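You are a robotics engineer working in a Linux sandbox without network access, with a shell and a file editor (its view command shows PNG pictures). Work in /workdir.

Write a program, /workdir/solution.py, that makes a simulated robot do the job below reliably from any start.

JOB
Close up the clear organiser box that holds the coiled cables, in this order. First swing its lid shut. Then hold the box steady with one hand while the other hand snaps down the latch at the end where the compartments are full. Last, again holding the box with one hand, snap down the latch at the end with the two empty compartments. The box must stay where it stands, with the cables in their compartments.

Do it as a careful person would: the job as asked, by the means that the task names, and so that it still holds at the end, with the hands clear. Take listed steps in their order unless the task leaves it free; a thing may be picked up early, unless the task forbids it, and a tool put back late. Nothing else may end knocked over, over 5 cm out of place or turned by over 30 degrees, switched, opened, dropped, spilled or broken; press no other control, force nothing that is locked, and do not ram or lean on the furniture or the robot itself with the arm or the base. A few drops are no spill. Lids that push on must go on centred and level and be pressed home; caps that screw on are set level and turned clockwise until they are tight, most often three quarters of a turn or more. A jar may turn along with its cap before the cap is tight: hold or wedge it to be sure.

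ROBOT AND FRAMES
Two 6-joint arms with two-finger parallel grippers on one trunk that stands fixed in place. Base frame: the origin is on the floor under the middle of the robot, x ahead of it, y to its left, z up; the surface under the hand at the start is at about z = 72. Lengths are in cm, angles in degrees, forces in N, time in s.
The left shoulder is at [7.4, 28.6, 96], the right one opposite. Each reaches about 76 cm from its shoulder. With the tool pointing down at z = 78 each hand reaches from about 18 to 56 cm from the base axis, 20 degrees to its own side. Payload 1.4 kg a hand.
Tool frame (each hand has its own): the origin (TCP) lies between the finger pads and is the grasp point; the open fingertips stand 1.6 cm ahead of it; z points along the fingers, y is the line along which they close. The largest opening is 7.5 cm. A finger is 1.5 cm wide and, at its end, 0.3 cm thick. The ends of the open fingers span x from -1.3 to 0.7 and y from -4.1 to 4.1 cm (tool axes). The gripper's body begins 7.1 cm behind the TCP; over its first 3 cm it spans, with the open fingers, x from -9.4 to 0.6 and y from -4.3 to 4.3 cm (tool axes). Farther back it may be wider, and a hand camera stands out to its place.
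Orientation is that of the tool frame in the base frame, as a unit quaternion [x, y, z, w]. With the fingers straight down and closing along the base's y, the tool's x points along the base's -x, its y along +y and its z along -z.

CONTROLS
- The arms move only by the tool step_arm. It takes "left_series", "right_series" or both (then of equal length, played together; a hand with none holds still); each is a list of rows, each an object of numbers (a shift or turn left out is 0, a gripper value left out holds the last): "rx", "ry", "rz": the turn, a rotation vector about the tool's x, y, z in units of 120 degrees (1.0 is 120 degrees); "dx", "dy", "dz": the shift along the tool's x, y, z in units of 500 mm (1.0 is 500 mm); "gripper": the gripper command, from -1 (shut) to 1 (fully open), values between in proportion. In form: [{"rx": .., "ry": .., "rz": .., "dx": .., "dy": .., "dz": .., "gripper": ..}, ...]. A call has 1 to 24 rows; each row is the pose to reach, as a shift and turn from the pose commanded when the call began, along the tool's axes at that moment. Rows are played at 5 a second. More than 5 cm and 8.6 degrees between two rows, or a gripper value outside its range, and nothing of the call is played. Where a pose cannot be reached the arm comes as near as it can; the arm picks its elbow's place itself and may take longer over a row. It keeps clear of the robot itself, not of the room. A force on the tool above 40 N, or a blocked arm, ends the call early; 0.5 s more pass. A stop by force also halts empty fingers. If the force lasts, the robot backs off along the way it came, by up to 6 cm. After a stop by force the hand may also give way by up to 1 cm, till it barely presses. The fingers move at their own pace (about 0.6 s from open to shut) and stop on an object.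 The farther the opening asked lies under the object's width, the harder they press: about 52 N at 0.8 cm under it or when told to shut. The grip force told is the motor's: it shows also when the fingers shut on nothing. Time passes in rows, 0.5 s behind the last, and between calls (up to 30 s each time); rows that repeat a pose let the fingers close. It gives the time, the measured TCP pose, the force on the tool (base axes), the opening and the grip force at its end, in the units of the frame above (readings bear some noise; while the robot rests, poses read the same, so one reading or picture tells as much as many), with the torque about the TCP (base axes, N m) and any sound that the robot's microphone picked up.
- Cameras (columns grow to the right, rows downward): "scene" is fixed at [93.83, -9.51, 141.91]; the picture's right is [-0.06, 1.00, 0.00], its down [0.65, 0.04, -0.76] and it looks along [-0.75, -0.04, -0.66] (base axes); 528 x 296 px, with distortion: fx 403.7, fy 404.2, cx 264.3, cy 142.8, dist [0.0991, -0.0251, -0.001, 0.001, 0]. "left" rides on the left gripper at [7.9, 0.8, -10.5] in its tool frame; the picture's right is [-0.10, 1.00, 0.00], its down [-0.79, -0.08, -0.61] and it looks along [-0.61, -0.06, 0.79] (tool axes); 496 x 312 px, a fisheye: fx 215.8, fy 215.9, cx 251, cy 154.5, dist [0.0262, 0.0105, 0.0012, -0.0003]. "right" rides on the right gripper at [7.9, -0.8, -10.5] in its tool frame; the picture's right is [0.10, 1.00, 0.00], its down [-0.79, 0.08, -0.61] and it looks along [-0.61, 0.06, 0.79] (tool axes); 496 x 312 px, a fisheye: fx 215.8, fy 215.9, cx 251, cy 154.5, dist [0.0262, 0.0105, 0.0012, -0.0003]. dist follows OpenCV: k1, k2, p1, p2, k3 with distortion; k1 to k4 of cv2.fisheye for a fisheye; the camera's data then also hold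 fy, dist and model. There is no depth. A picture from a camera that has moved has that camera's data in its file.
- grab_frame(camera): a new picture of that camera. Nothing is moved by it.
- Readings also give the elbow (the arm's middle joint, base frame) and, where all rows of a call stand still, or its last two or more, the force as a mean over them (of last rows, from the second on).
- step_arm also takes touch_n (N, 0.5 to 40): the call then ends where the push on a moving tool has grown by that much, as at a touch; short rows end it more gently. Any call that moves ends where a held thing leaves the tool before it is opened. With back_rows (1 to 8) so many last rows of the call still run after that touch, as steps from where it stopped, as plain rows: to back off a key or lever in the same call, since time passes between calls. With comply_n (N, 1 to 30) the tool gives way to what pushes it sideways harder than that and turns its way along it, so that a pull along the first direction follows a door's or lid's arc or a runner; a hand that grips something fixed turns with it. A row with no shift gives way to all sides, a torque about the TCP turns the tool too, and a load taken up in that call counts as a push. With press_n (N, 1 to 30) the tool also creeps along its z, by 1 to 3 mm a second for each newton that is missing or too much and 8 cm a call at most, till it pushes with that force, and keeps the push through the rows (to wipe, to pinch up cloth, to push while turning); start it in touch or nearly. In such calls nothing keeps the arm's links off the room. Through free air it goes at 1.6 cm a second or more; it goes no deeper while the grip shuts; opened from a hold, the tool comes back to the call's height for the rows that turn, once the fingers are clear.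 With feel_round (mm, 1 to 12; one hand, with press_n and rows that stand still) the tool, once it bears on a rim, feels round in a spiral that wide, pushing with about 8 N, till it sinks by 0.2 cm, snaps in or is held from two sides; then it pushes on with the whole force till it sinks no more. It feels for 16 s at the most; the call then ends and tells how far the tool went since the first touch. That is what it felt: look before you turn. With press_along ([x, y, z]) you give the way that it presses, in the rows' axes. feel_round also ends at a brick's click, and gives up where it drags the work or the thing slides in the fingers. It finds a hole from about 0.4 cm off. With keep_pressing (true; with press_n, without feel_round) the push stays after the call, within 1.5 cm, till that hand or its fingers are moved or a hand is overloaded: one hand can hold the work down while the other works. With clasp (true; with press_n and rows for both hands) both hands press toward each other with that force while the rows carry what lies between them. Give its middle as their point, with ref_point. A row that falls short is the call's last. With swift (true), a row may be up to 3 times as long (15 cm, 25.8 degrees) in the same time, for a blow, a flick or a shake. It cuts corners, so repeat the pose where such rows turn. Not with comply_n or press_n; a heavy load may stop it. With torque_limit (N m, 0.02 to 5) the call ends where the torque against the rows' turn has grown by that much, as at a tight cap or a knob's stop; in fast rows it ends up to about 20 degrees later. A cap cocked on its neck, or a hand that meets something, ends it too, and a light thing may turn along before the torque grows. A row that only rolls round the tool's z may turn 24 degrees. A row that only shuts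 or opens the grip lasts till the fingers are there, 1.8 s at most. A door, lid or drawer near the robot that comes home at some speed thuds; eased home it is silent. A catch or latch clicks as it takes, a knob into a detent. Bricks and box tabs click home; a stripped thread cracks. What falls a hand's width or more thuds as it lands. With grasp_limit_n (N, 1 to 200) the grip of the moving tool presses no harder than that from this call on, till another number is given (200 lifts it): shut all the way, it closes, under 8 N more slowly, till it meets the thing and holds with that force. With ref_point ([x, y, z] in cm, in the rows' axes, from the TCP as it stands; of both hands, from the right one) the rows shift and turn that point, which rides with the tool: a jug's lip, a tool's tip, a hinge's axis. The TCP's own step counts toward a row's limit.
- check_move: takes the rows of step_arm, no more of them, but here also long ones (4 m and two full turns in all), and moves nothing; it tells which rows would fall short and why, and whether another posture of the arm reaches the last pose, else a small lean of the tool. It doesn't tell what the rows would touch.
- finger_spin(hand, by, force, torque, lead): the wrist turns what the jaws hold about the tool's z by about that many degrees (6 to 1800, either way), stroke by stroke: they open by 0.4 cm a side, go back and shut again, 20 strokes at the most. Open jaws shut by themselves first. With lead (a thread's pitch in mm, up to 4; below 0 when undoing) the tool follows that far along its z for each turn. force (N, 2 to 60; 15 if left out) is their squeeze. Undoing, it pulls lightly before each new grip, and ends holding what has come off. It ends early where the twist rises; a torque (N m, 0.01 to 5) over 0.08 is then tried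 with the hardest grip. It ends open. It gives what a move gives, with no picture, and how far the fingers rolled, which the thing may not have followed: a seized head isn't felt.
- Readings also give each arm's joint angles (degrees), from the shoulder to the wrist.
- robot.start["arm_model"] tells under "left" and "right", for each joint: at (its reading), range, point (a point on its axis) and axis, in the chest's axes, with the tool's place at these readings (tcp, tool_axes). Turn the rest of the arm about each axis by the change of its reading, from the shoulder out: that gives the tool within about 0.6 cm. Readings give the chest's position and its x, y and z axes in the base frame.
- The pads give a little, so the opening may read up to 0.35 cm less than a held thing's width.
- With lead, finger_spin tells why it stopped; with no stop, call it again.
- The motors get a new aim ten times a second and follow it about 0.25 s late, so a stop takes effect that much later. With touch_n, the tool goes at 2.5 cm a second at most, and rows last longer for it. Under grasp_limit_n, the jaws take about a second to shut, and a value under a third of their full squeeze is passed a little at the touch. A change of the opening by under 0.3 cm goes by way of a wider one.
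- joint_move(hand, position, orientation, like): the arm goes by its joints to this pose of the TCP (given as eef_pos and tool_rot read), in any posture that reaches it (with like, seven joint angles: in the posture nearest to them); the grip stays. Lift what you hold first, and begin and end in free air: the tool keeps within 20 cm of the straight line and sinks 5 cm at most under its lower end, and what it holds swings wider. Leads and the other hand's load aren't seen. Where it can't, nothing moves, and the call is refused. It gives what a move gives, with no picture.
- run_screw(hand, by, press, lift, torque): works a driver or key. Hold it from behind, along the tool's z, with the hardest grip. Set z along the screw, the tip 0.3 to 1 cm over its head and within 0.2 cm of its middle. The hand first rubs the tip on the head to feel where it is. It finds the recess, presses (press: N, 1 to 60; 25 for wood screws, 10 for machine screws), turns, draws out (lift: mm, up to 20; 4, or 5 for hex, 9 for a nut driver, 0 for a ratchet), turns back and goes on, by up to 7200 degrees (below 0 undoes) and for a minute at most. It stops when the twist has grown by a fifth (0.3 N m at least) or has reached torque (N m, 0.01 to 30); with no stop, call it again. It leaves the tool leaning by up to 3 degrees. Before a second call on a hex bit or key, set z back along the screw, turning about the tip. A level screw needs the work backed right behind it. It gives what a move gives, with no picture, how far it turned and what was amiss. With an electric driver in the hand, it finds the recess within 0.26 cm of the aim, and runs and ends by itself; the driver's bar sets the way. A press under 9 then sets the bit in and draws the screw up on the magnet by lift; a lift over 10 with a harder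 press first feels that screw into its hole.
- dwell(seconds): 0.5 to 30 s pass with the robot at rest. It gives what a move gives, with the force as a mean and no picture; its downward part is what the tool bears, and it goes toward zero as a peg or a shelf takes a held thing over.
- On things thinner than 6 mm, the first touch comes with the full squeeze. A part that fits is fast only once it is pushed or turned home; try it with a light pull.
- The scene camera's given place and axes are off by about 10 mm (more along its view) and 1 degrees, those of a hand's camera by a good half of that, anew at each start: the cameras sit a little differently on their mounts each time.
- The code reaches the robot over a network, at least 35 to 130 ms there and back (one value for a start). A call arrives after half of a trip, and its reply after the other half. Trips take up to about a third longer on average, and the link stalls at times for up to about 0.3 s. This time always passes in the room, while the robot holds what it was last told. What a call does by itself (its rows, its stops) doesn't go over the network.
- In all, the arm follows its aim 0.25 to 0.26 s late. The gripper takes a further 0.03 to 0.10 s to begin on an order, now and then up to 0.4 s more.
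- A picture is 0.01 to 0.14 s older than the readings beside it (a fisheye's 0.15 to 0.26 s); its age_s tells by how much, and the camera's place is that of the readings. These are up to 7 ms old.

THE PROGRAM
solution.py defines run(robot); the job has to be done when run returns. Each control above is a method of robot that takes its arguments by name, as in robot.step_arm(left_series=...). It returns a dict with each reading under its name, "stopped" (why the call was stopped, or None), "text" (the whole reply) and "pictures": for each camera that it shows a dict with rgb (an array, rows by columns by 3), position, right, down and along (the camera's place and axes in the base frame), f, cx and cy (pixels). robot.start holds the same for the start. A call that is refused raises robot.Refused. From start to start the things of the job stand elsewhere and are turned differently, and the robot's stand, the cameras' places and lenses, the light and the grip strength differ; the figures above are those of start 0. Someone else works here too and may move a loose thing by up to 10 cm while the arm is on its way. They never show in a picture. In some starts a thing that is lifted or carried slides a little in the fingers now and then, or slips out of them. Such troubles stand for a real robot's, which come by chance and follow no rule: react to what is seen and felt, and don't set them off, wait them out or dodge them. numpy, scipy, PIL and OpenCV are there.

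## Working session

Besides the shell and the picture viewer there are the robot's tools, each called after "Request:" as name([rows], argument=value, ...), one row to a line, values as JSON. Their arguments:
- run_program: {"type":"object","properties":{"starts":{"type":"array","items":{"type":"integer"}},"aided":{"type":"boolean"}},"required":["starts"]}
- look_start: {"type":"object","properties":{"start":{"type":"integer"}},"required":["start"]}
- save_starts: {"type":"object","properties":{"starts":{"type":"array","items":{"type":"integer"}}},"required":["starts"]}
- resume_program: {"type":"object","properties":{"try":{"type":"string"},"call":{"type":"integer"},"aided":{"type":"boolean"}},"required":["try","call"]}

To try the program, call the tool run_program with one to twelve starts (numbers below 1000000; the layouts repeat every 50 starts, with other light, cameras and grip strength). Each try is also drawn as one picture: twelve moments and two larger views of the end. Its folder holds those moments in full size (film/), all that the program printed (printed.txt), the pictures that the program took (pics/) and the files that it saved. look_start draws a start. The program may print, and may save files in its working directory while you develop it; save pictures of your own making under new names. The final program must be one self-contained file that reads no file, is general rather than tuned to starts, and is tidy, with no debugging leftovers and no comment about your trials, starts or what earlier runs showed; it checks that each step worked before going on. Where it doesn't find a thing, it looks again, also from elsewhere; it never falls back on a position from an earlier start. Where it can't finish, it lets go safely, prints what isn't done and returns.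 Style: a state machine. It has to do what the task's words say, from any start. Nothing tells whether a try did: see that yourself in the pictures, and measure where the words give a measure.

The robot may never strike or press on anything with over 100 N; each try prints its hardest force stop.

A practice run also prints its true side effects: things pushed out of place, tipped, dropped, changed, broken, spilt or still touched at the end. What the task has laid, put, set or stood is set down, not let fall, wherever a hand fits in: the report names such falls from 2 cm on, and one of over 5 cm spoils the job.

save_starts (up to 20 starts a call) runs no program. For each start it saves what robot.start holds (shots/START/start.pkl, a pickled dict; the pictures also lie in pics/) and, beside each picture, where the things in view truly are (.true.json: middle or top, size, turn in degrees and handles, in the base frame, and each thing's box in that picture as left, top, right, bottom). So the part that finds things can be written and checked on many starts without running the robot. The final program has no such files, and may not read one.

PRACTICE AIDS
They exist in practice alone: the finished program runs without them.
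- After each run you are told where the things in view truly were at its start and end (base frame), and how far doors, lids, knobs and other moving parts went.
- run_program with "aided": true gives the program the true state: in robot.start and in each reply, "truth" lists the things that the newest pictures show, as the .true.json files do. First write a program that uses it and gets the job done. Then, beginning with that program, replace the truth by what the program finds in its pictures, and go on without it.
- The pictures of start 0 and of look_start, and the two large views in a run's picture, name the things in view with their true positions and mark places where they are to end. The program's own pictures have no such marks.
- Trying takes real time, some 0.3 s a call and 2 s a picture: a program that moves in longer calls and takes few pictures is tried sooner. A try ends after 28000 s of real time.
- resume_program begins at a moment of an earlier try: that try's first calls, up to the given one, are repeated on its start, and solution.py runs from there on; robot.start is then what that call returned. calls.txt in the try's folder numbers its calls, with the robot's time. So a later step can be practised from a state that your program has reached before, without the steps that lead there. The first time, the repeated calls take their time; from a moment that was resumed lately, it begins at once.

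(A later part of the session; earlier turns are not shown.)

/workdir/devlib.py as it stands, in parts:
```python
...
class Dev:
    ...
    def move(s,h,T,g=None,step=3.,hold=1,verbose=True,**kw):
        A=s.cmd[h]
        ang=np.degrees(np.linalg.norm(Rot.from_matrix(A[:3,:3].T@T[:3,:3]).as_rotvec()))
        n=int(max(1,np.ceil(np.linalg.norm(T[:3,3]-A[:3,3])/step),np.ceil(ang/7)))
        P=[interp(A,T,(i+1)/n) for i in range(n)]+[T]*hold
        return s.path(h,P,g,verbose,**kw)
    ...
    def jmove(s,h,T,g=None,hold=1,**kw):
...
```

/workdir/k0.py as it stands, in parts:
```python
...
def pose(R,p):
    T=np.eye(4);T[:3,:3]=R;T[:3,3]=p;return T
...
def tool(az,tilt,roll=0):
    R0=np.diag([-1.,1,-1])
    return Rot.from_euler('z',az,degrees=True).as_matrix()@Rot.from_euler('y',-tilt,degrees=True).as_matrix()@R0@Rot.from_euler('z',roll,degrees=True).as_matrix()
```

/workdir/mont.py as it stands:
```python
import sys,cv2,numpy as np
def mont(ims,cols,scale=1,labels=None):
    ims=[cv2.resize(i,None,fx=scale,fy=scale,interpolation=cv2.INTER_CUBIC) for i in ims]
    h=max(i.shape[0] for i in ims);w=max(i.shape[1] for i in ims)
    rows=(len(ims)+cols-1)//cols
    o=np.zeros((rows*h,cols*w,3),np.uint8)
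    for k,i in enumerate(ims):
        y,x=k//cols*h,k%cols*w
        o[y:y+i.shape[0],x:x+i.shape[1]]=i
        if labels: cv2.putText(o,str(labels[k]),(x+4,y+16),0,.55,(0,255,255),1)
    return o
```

View /workdir/v/a.png

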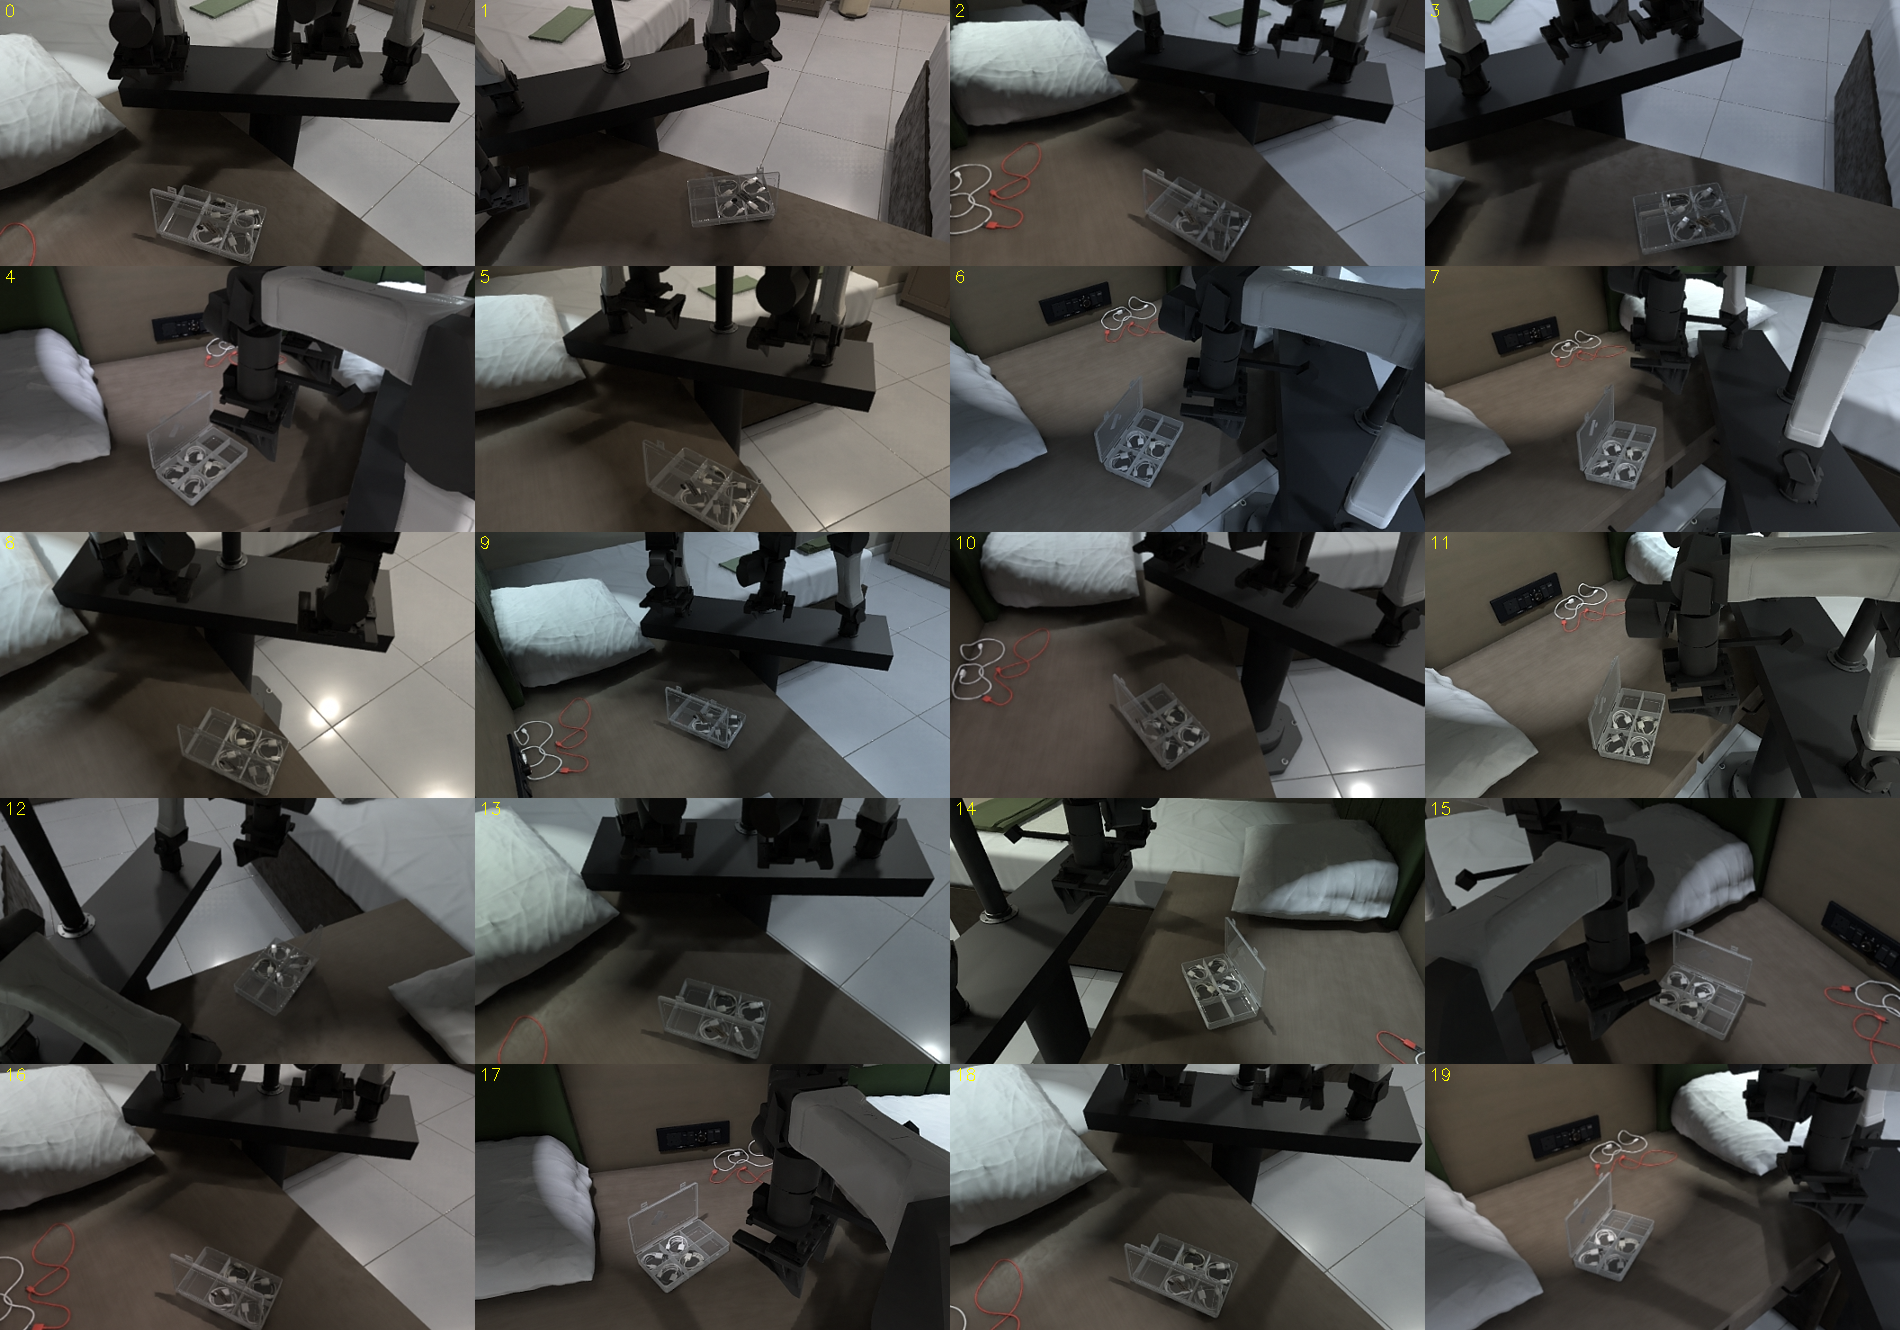

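View /workdir/v/b.png

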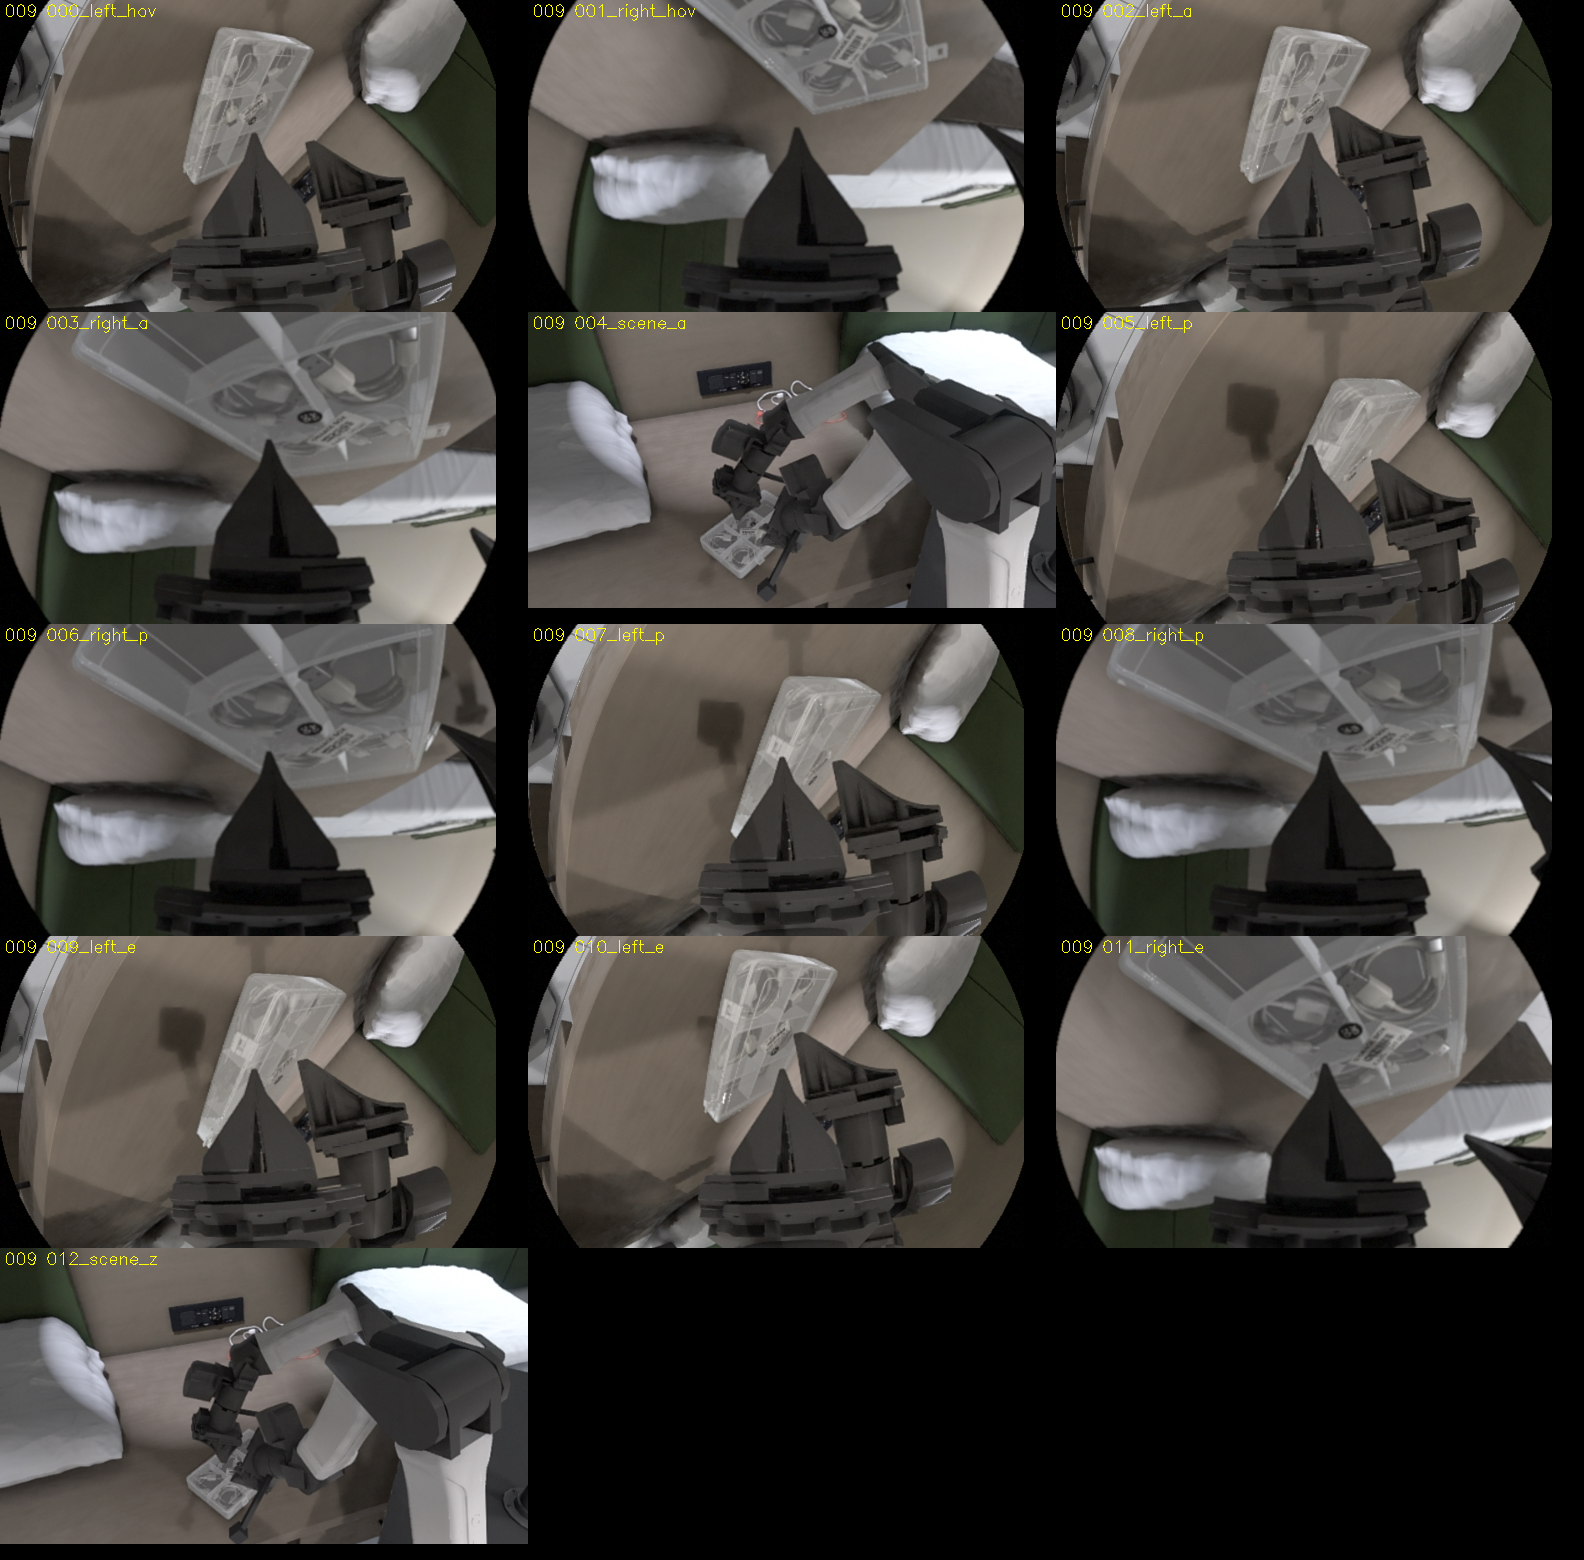

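```bash
cd /workdir; python3 - <<'E'
import pickle,glob,cv2,numpy as np
from mont import *
d=pickle.load(open(sorted(glob.glob('runs/009*/**/snap_010*.pkl',recursive=True))[0],'rb'))
for n,t in d['truth'].items():
    if 'organiser' in n: print(t)
ims=[]
for s in range(0,12):
    for c in('left','right'):
        im=cv2.imread(f'shots/{s}/pics/000_{c}.png');ims.append((255*(im/255.)**.7).astype(np.uint8))
cv2.imwrite('v/a.png',mont(ims,4,0.95,[f'{s}{c}' for s in range(12) for c in 'LR']))
E
ls runs/009*; cat runs/009*/calls.txt | head -20
```

```text
{'name': 'organiser box lid', 'centre': [50.7, 7.1, 75.3], 'handles': [[44.5, 8.6, 75.1]], 'moves': 'turns', 'axis': [0.23, 0.97, 0.0], 'pivot': [57.1, 5.5, 74.7], 'now': -0.0, 'shut_open': [0.0, 200.0]}
{'name': 'clear organiser box', 'centre': [50.5, 7.1, 73.3], 'size': [20.3, 13.2, 2.7], 'yaw': -104.0, 'tilt': 0, 'foot_top_z': [72.0, 74.7]}
{'name': 'left organiser box latch', 'centre': [45.4, 14.1, 74.4], 'handles': [[45.1, 14.2, 73.7]], 'moves': 'turns', 'axis': [0.23, 0.97, 0.0], 'pivot': [45.6, 14.1, 75.1], 'now': 16.0, 'shut_open': [0.0, 110.0]}
{'name': 'right organiser box latch', 'centre': [42.2, 3.4, 75.0], 'handles': [[41.5, 3.5, 75.1]], 'moves': 'turns', 'axis': [0.23, 0.97, 0.0], 'pivot': [42.9, 3.2, 75.1], 'now': 87.9, 'shut_open': [0.0, 110.0]}
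calls.txt
film
film.png
log.pkl
pics
printed.txt
snap_000_left_hov.pkl
snap_001_right_hov.pkl
snap_002_left_a.pkl
snap_003_right_a.pkl
snap_004_scene_a.pkl
snap_005_left_p.pkl
snap_006_right_p.pkl
snap_007_left_p.pkl
snap_008_right_p.pkl
snap_009_left_e.pkl
snap_010_left_e.pkl
snap_011_right_e.pkl
snap_012_scene_z.pkl
solution.py
1 1.9 s step_arm
2 4.9 s step_arm
3 6.3 s step_arm
4 10.1 s step_arm
5 12.5 s step_arm
6 15.7 s step_arm
7 15.8 s grab_frame
8 15.8 s grab_frame
9 17.6 s step_arm
10 19.2 s step_arm
11 20.8 s step_arm
12 22.4 s step_arm
13 22.5 s grab_frame
14 22.6 s grab_frame
15 22.6 s grab_frame
16 24.2 s step_arm
17 25.4 s step_arm
18 26.6 s step_arm
19 27.7 s step_arm
20 28.9 s step_arm
```

View /workdir/v/a.png

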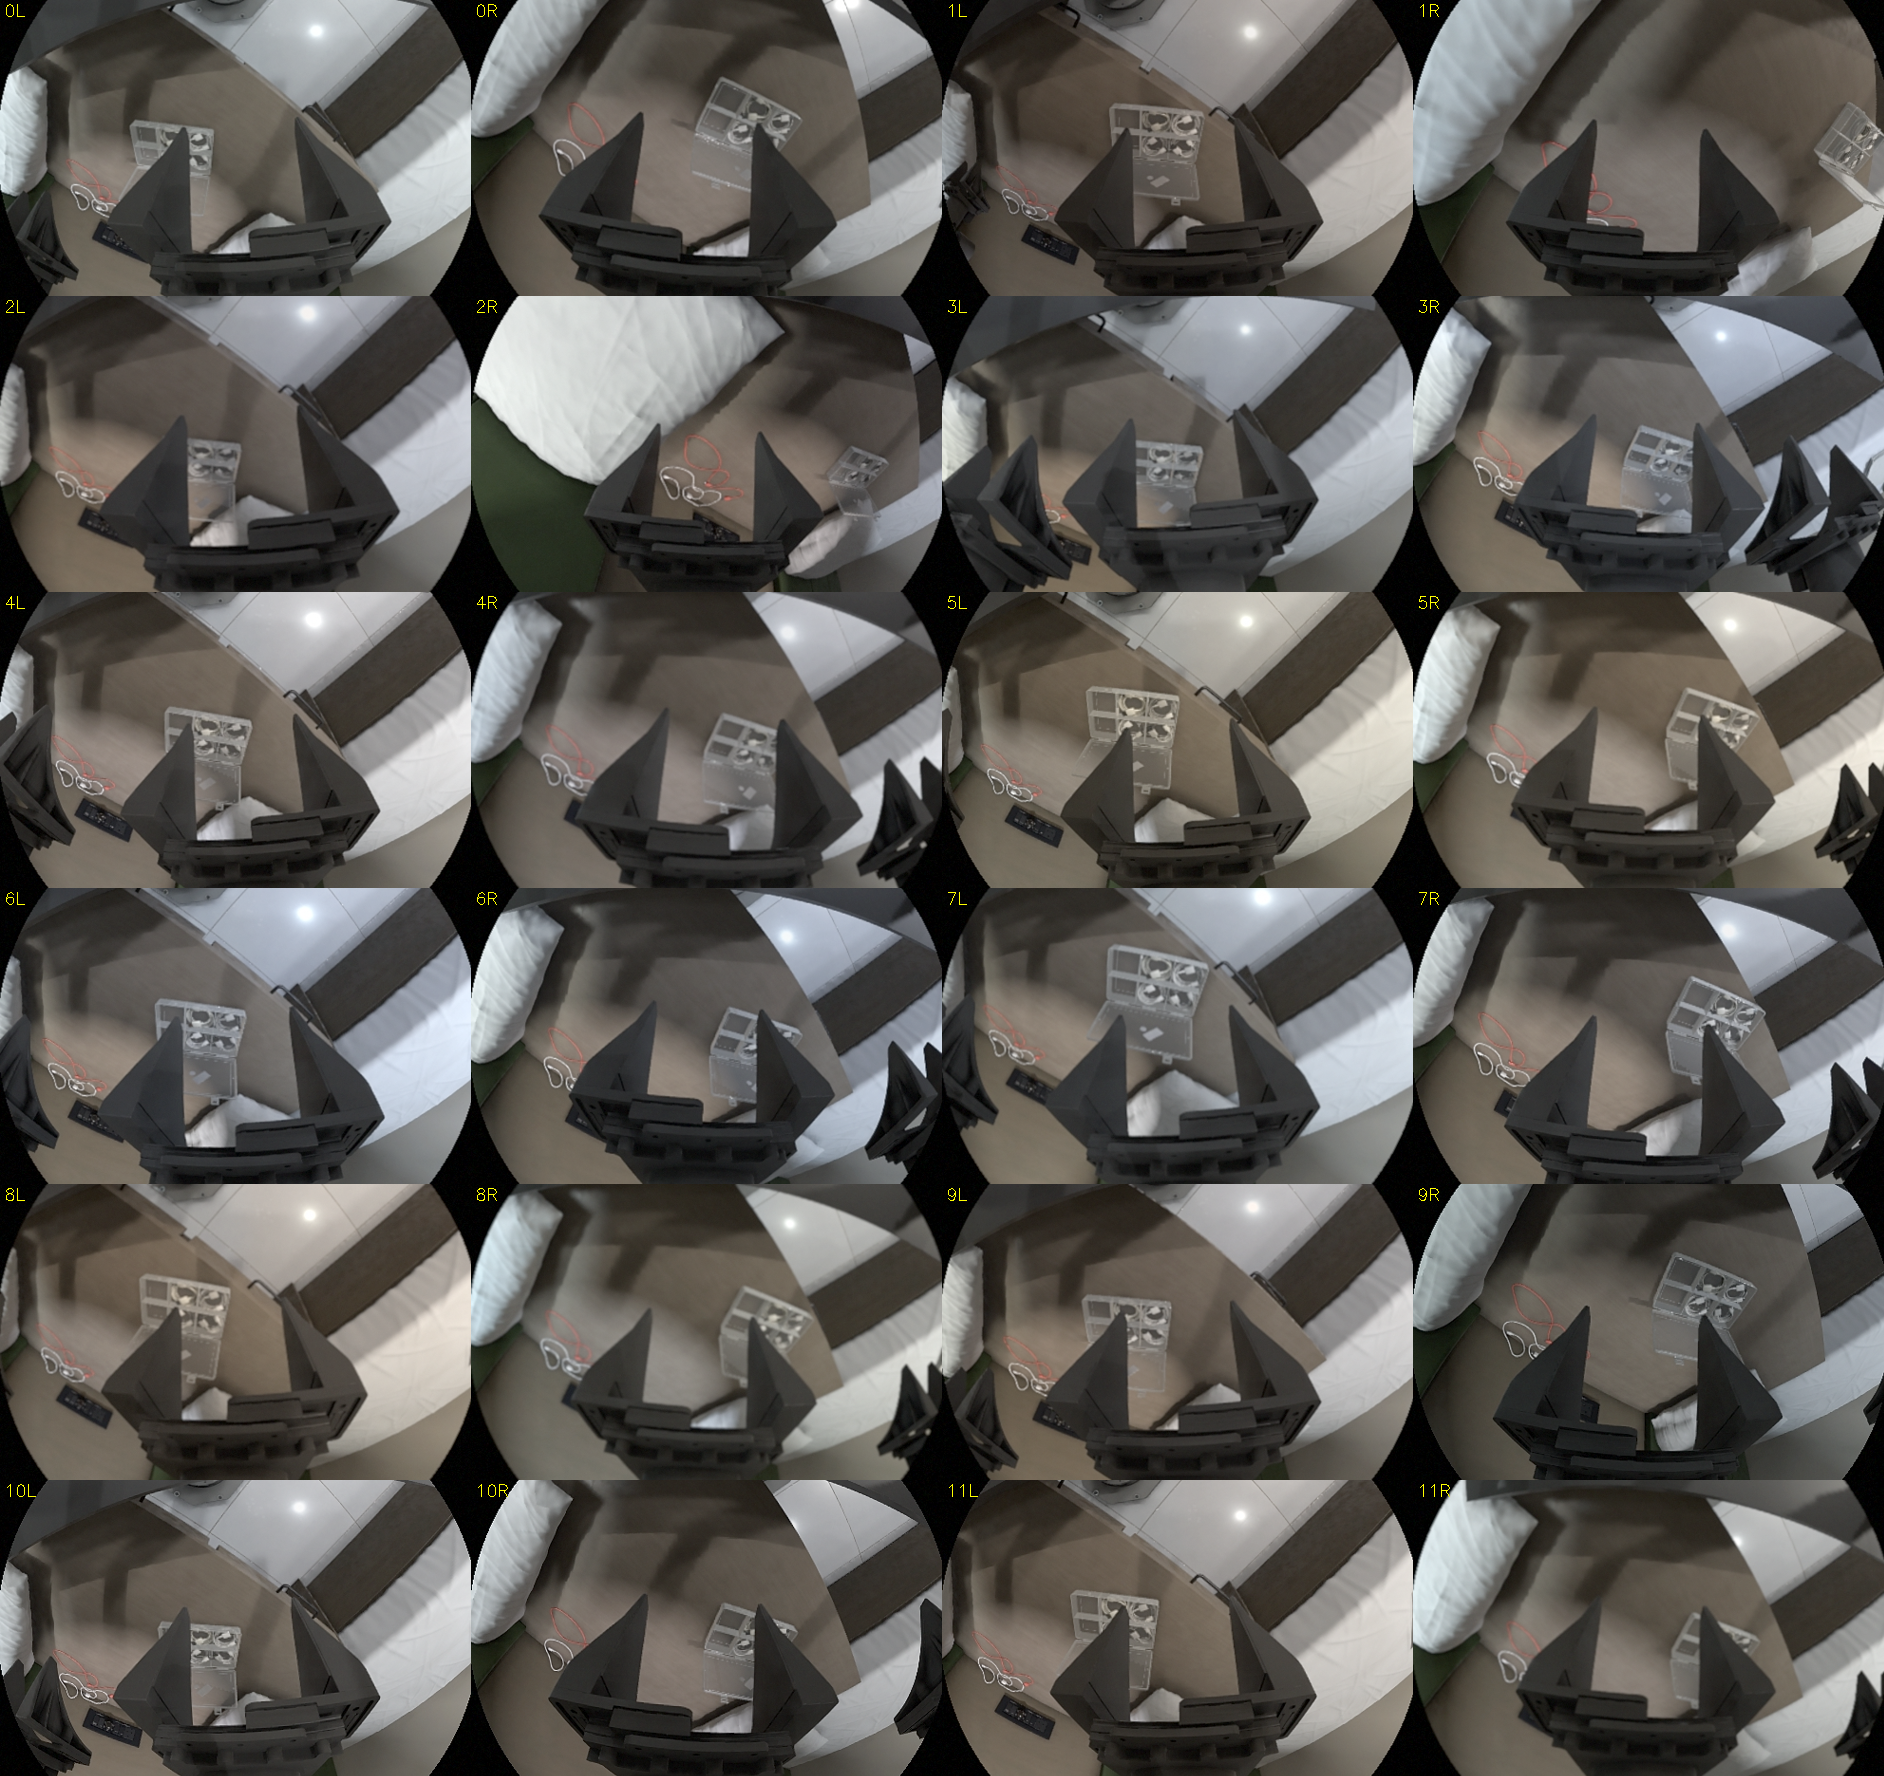

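```bash
cd /workdir; cat > ex7.py <<'E'
def run(robot):
    d=Dev(robot)
    arms=d.arms
    rng=np.random.default_rng(0)
    def tip(R,p): return pose(R,p-R@np.array([0,0,1.6]))
    d.jmove('right',pose(tool(0,10),[30,-30,104]),g=-1)
    for h,y in(('left',1),):
        for c,R in [((42,22,97),tool(-15,35,60)),((58,12,97),tool(-20,45,70))]:
            c=np.array(c,float)
            d.jmove(h,tip(R,c),g=-1)
            p=c.copy()
            for k in range(40):
                s=rng.choice([.1,.3,.6,1.5])
                p=p+rng.normal(size=3)*s-(p-c)*.2
                d.move(h,tip(R,p),hold=int(rng.choice([0,1,3])),verbose=False)
                if k%10==9:
                    d.move(h,tip(R,p),hold=10,verbose=False)
E
cat k0.py devlib.py ex7.py > solution.py
```

```text
(no output)
```

Request:
run_program(starts=[1,12], aided=true)

```text
start 1: the program ran to its end; ended at 119 s after 91 calls; force stops 0; side effects: none; picture: runs/010_start1/film.png
truly, at the start (base frame, cm): organiser box lid middle [53.5, 14.5, 81.3], turned to 81.0 degrees (shut 0.0, open 200.0); clear organiser box middle [47.4, 16.2, 73.3], turned -105.0 degrees; left organiser box latch middle [53.5, 20.3, 88.5], turned to 88.0 degrees (shut 0.0, open 110.0); right organiser box latch middle [50.7, 9.5, 88.5], turned to 88.0 degrees (shut 0.0, open 110.0); coiled ivory cable small plug middle [41.9, 16.7, 73.6], turned 160.0 degrees; front left coiled white cable wide plug middle [44.7, 23.9, 73.4], turned 15.0 degrees; red cable middle [65.5, -41.0, 72.2]; coiled ivory cable middle [44.4, 17.1, 72.8]; right bench drawer middle [28.0, -20.7, 59.3], slid to 0.0 (shut 0.0, open 36.0); front left coiled white cable middle [46.4, 23.1, 72.7]; front left coiled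 white cable small plug middle [48.2, 24.8, 73.4], turned 18.0 degrees; coiled ivory cable wide plug middle [45.9, 16.3, 73.4], turned -165.0 degrees; back left coiled white cable small plug middle [50.9, 23.4, 73.5], turned 121.0 degrees; back middle coiled white cable wide plug middle [49.2, 15.2, 73.4], turned 25.0 degrees; back left coiled white cable wide plug middle [52.2, 20.3, 74.1], turned 117.0 degrees; back middle coiled white cable small plug middle [52.2, 16.9, 73.7], turned 26.0 degrees
truly, at the end (base frame, cm): organiser box lid middle [47.5, 16.1, 75.3], turned to -0.0 degrees (shut 0.0, open 200.0); clear organiser box middle [47.4, 16.2, 73.3], turned -105.0 degrees; back middle coiled white cable small plug middle [52.2, 16.9, 73.7], turned 26.0 degrees; back left coiled white cable wide plug middle [52.2, 20.3, 74.1], turned 117.0 degrees; back middle coiled white cable wide plug middle [49.2, 15.2, 73.4], turned 25.0 degrees; back middle coiled white cable middle [50.8, 15.0, 72.7]; coiled ivory cable wide plug middle [45.9, 16.3, 73.4], turned -165.0 degrees; back left coiled white cable middle [52.5, 22.0, 72.7]; back left coiled white cable small plug middle [50.9, 23.4, 73.5], turned 121.0 degrees; coiled ivory cable middle [44.4, 17.1, 72.8]; coiled ivory cable small plug middle [42.0, 16.7, 73.6], turned 160.0 degrees; front left coiled white cable small plug middle [48.2, 24.8, 73.4], turned 18.0 degrees; front left coiled white cable middle [46.4, 23.1, 72.7]; front left coiled white cable wide plug middle [44.7, 23.9, 73.4], turned 15.0 degrees; left bench drawer middle [70.2, 21.5, 59.3], slid to 0.0 (shut 0.0, open 36.0)
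truly, parts that move: organiser box lid turns from 0 (shut) to 200 (open) degrees: 81 at the start, -0 to 81 on the way, -0 at the end; left organiser box latch turns from 0 (shut) to 110 (open) degrees: 88 at the start, 88 to 88 on the way, 88 at the end; right organiser box latch turns from 0 (shut) to 110 (open) degrees: 88 at the start, 88 to 88 on the way, 88 at the end; right bench drawer slides from 0 (shut) to 360 (open) mm: 0 at the start, 0 to 0 on the way, 0 at the end; left bench drawer slides from 0 (shut) to 360 (open) mm: 0 at the start, 0 to 0 on the way, 0 at the end
move right t 2.1 cmd [ 30. -30. 104.] err [ 0.17 -0.25 -0.17] rot [-0.2  0.1 -0.1] F [0.7, 0.6, 1.6] w 0.0 stop None ['heard: thud']
move left t 5.2 cmd [41.11 22.24 98.31] err [-0.08 -0.14 -0.18] rot [-0.3  0.9  0.4] F [1.4, -0.5, 0.7] w 0.01 stop None []
move left t 62.9 cmd [56.93 12.39 98.13] err [-0.39  0.52  0.14] rot [-0.   0.2  0.8] F [-5.2, 1.8, -1.3] w 0.01 stop None []

start 12: the program ran to its end; ended at 123 s after 91 calls; force stops 0; side effects: none; picture: runs/010_start12/film.png
truly, at the start (base frame, cm): organiser box lid middle [51.0, 10.2, 81.3], turned to 85.5 degrees (shut 0.0, open 200.0); clear organiser box middle [44.3, 12.1, 73.3], turned -105.0 degrees; left organiser box latch middle [51.6, 15.9, 88.7], turned to 88.0 degrees (shut 0.0, open 110.0); right organiser box latch middle [48.7, 5.1, 88.7], turned to 88.0 degrees (shut 0.0, open 110.0); front left coiled white cable wide plug middle [41.8, 19.6, 73.3], turned 19.0 degrees; red cable middle [62.0, -44.5, 72.2]; coiled ivory cable small plug middle [38.8, 12.5, 73.5], turned 162.0 degrees; front left coiled white cable middle [43.4, 19.0, 72.8]; front left coiled white cable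 small plug middle [45.6, 20.5, 73.4], turned 8.0 degrees; coiled ivory cable middle [41.4, 13.2, 72.7]; coiled ivory cable wide plug middle [43.0, 12.4, 73.3], turned -166.0 degrees; back left coiled white cable small plug middle [48.0, 19.4, 73.4], turned 116.0 degrees; right bench drawer middle [24.5, -24.2, 59.3], slid to 0.0 (shut 0.0, open 36.0); back left coiled white cable wide plug middle [48.7, 16.1, 73.4], turned 110.0 degrees; back middle coiled white cable wide plug middle [46.1, 10.9, 73.5], turned 29.0 degrees; back left coiled white cable middle [49.5, 17.8, 72.7]
truly, at the end (base frame, cm): organiser box lid middle [51.0, 10.2, 81.3], turned to 85.5 degrees (shut 0.0, open 200.0); clear organiser box middle [44.3, 12.1, 73.3], turned -105.0 degrees; back middle coiled white cable small plug middle [49.8, 12.5, 73.3], turned 6.0 degrees; back left coiled white cable wide plug middle [48.7, 16.1, 73.4], turned 110.0 degrees; back middle coiled white cable wide plug middle [46.1, 10.9, 73.5], turned 29.0 degrees; back middle coiled white cable middle [47.7, 10.8, 72.7]; back left coiled white cable middle [49.5, 17.8, 72.7]; back left coiled white cable small plug middle [48.0, 19.4, 73.4], turned 116.0 degrees; coiled ivory cable wide plug middle [43.0, 12.4, 73.3], turned -166.0 degrees; front left coiled white cable small plug middle [45.6, 20.5, 73.4], turned 8.0 degrees; front left coiled white cable middle [43.4, 19.0, 72.8]; coiled ivory cable middle [41.4, 13.2, 72.7]; front left coiled white cable wide plug middle [41.8, 19.6, 73.3], turned 19.0 degrees; coiled ivory cable small plug middle [38.8, 12.5, 73.5], turned 162.0 degrees; left bench drawer middle [66.7, 18.0, 59.3], slid to 0.0 (shut 0.0, open 36.0)
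truly, parts that move: organiser box lid turns from 0 (shut) to 200 (open) degrees: 85.5 at the start, 85.5 to 85.5 on the way, 85.5 at the end; left organiser box latch turns from 0 (shut) to 110 (open) degrees: 88 at the start, 88 to 88 on the way, 88 at the end; right organiser box latch turns from 0 (shut) to 110 (open) degrees: 88 at the start, 88 to 88 on the way, 88 at the end; right bench drawer slides from 0 (shut) to 360 (open) mm: 0 at the start, 0 to 0 on the way, 0 at the end; left bench drawer slides from 0 (shut) to 360 (open) mm: 0 at the start, 0 to 0 on the way, 0 at the end
move right t 2.1 cmd [ 30. -30. 104.] err [ 0.3  -0.02 -0.01] rot [-0.  -0.2  0.1] F [3.3, -0.3, 1.3] w 0.0 stop None []
move left t 5.3 cmd [41.11 22.24 98.31] err [ 0.09  0.04 -0.14] rot [-0.5  0.7  0.4] F [2.4, -0.8, 0.8] w 0.0 stop None []
move left t 65.2 cmd [56.93 12.39 98.13] err [-0.01  0.16  0.53] rot [-0.3 -0.3  0.4] F [0.4, -0.3, 2.1] w 0.0 stop None []
```

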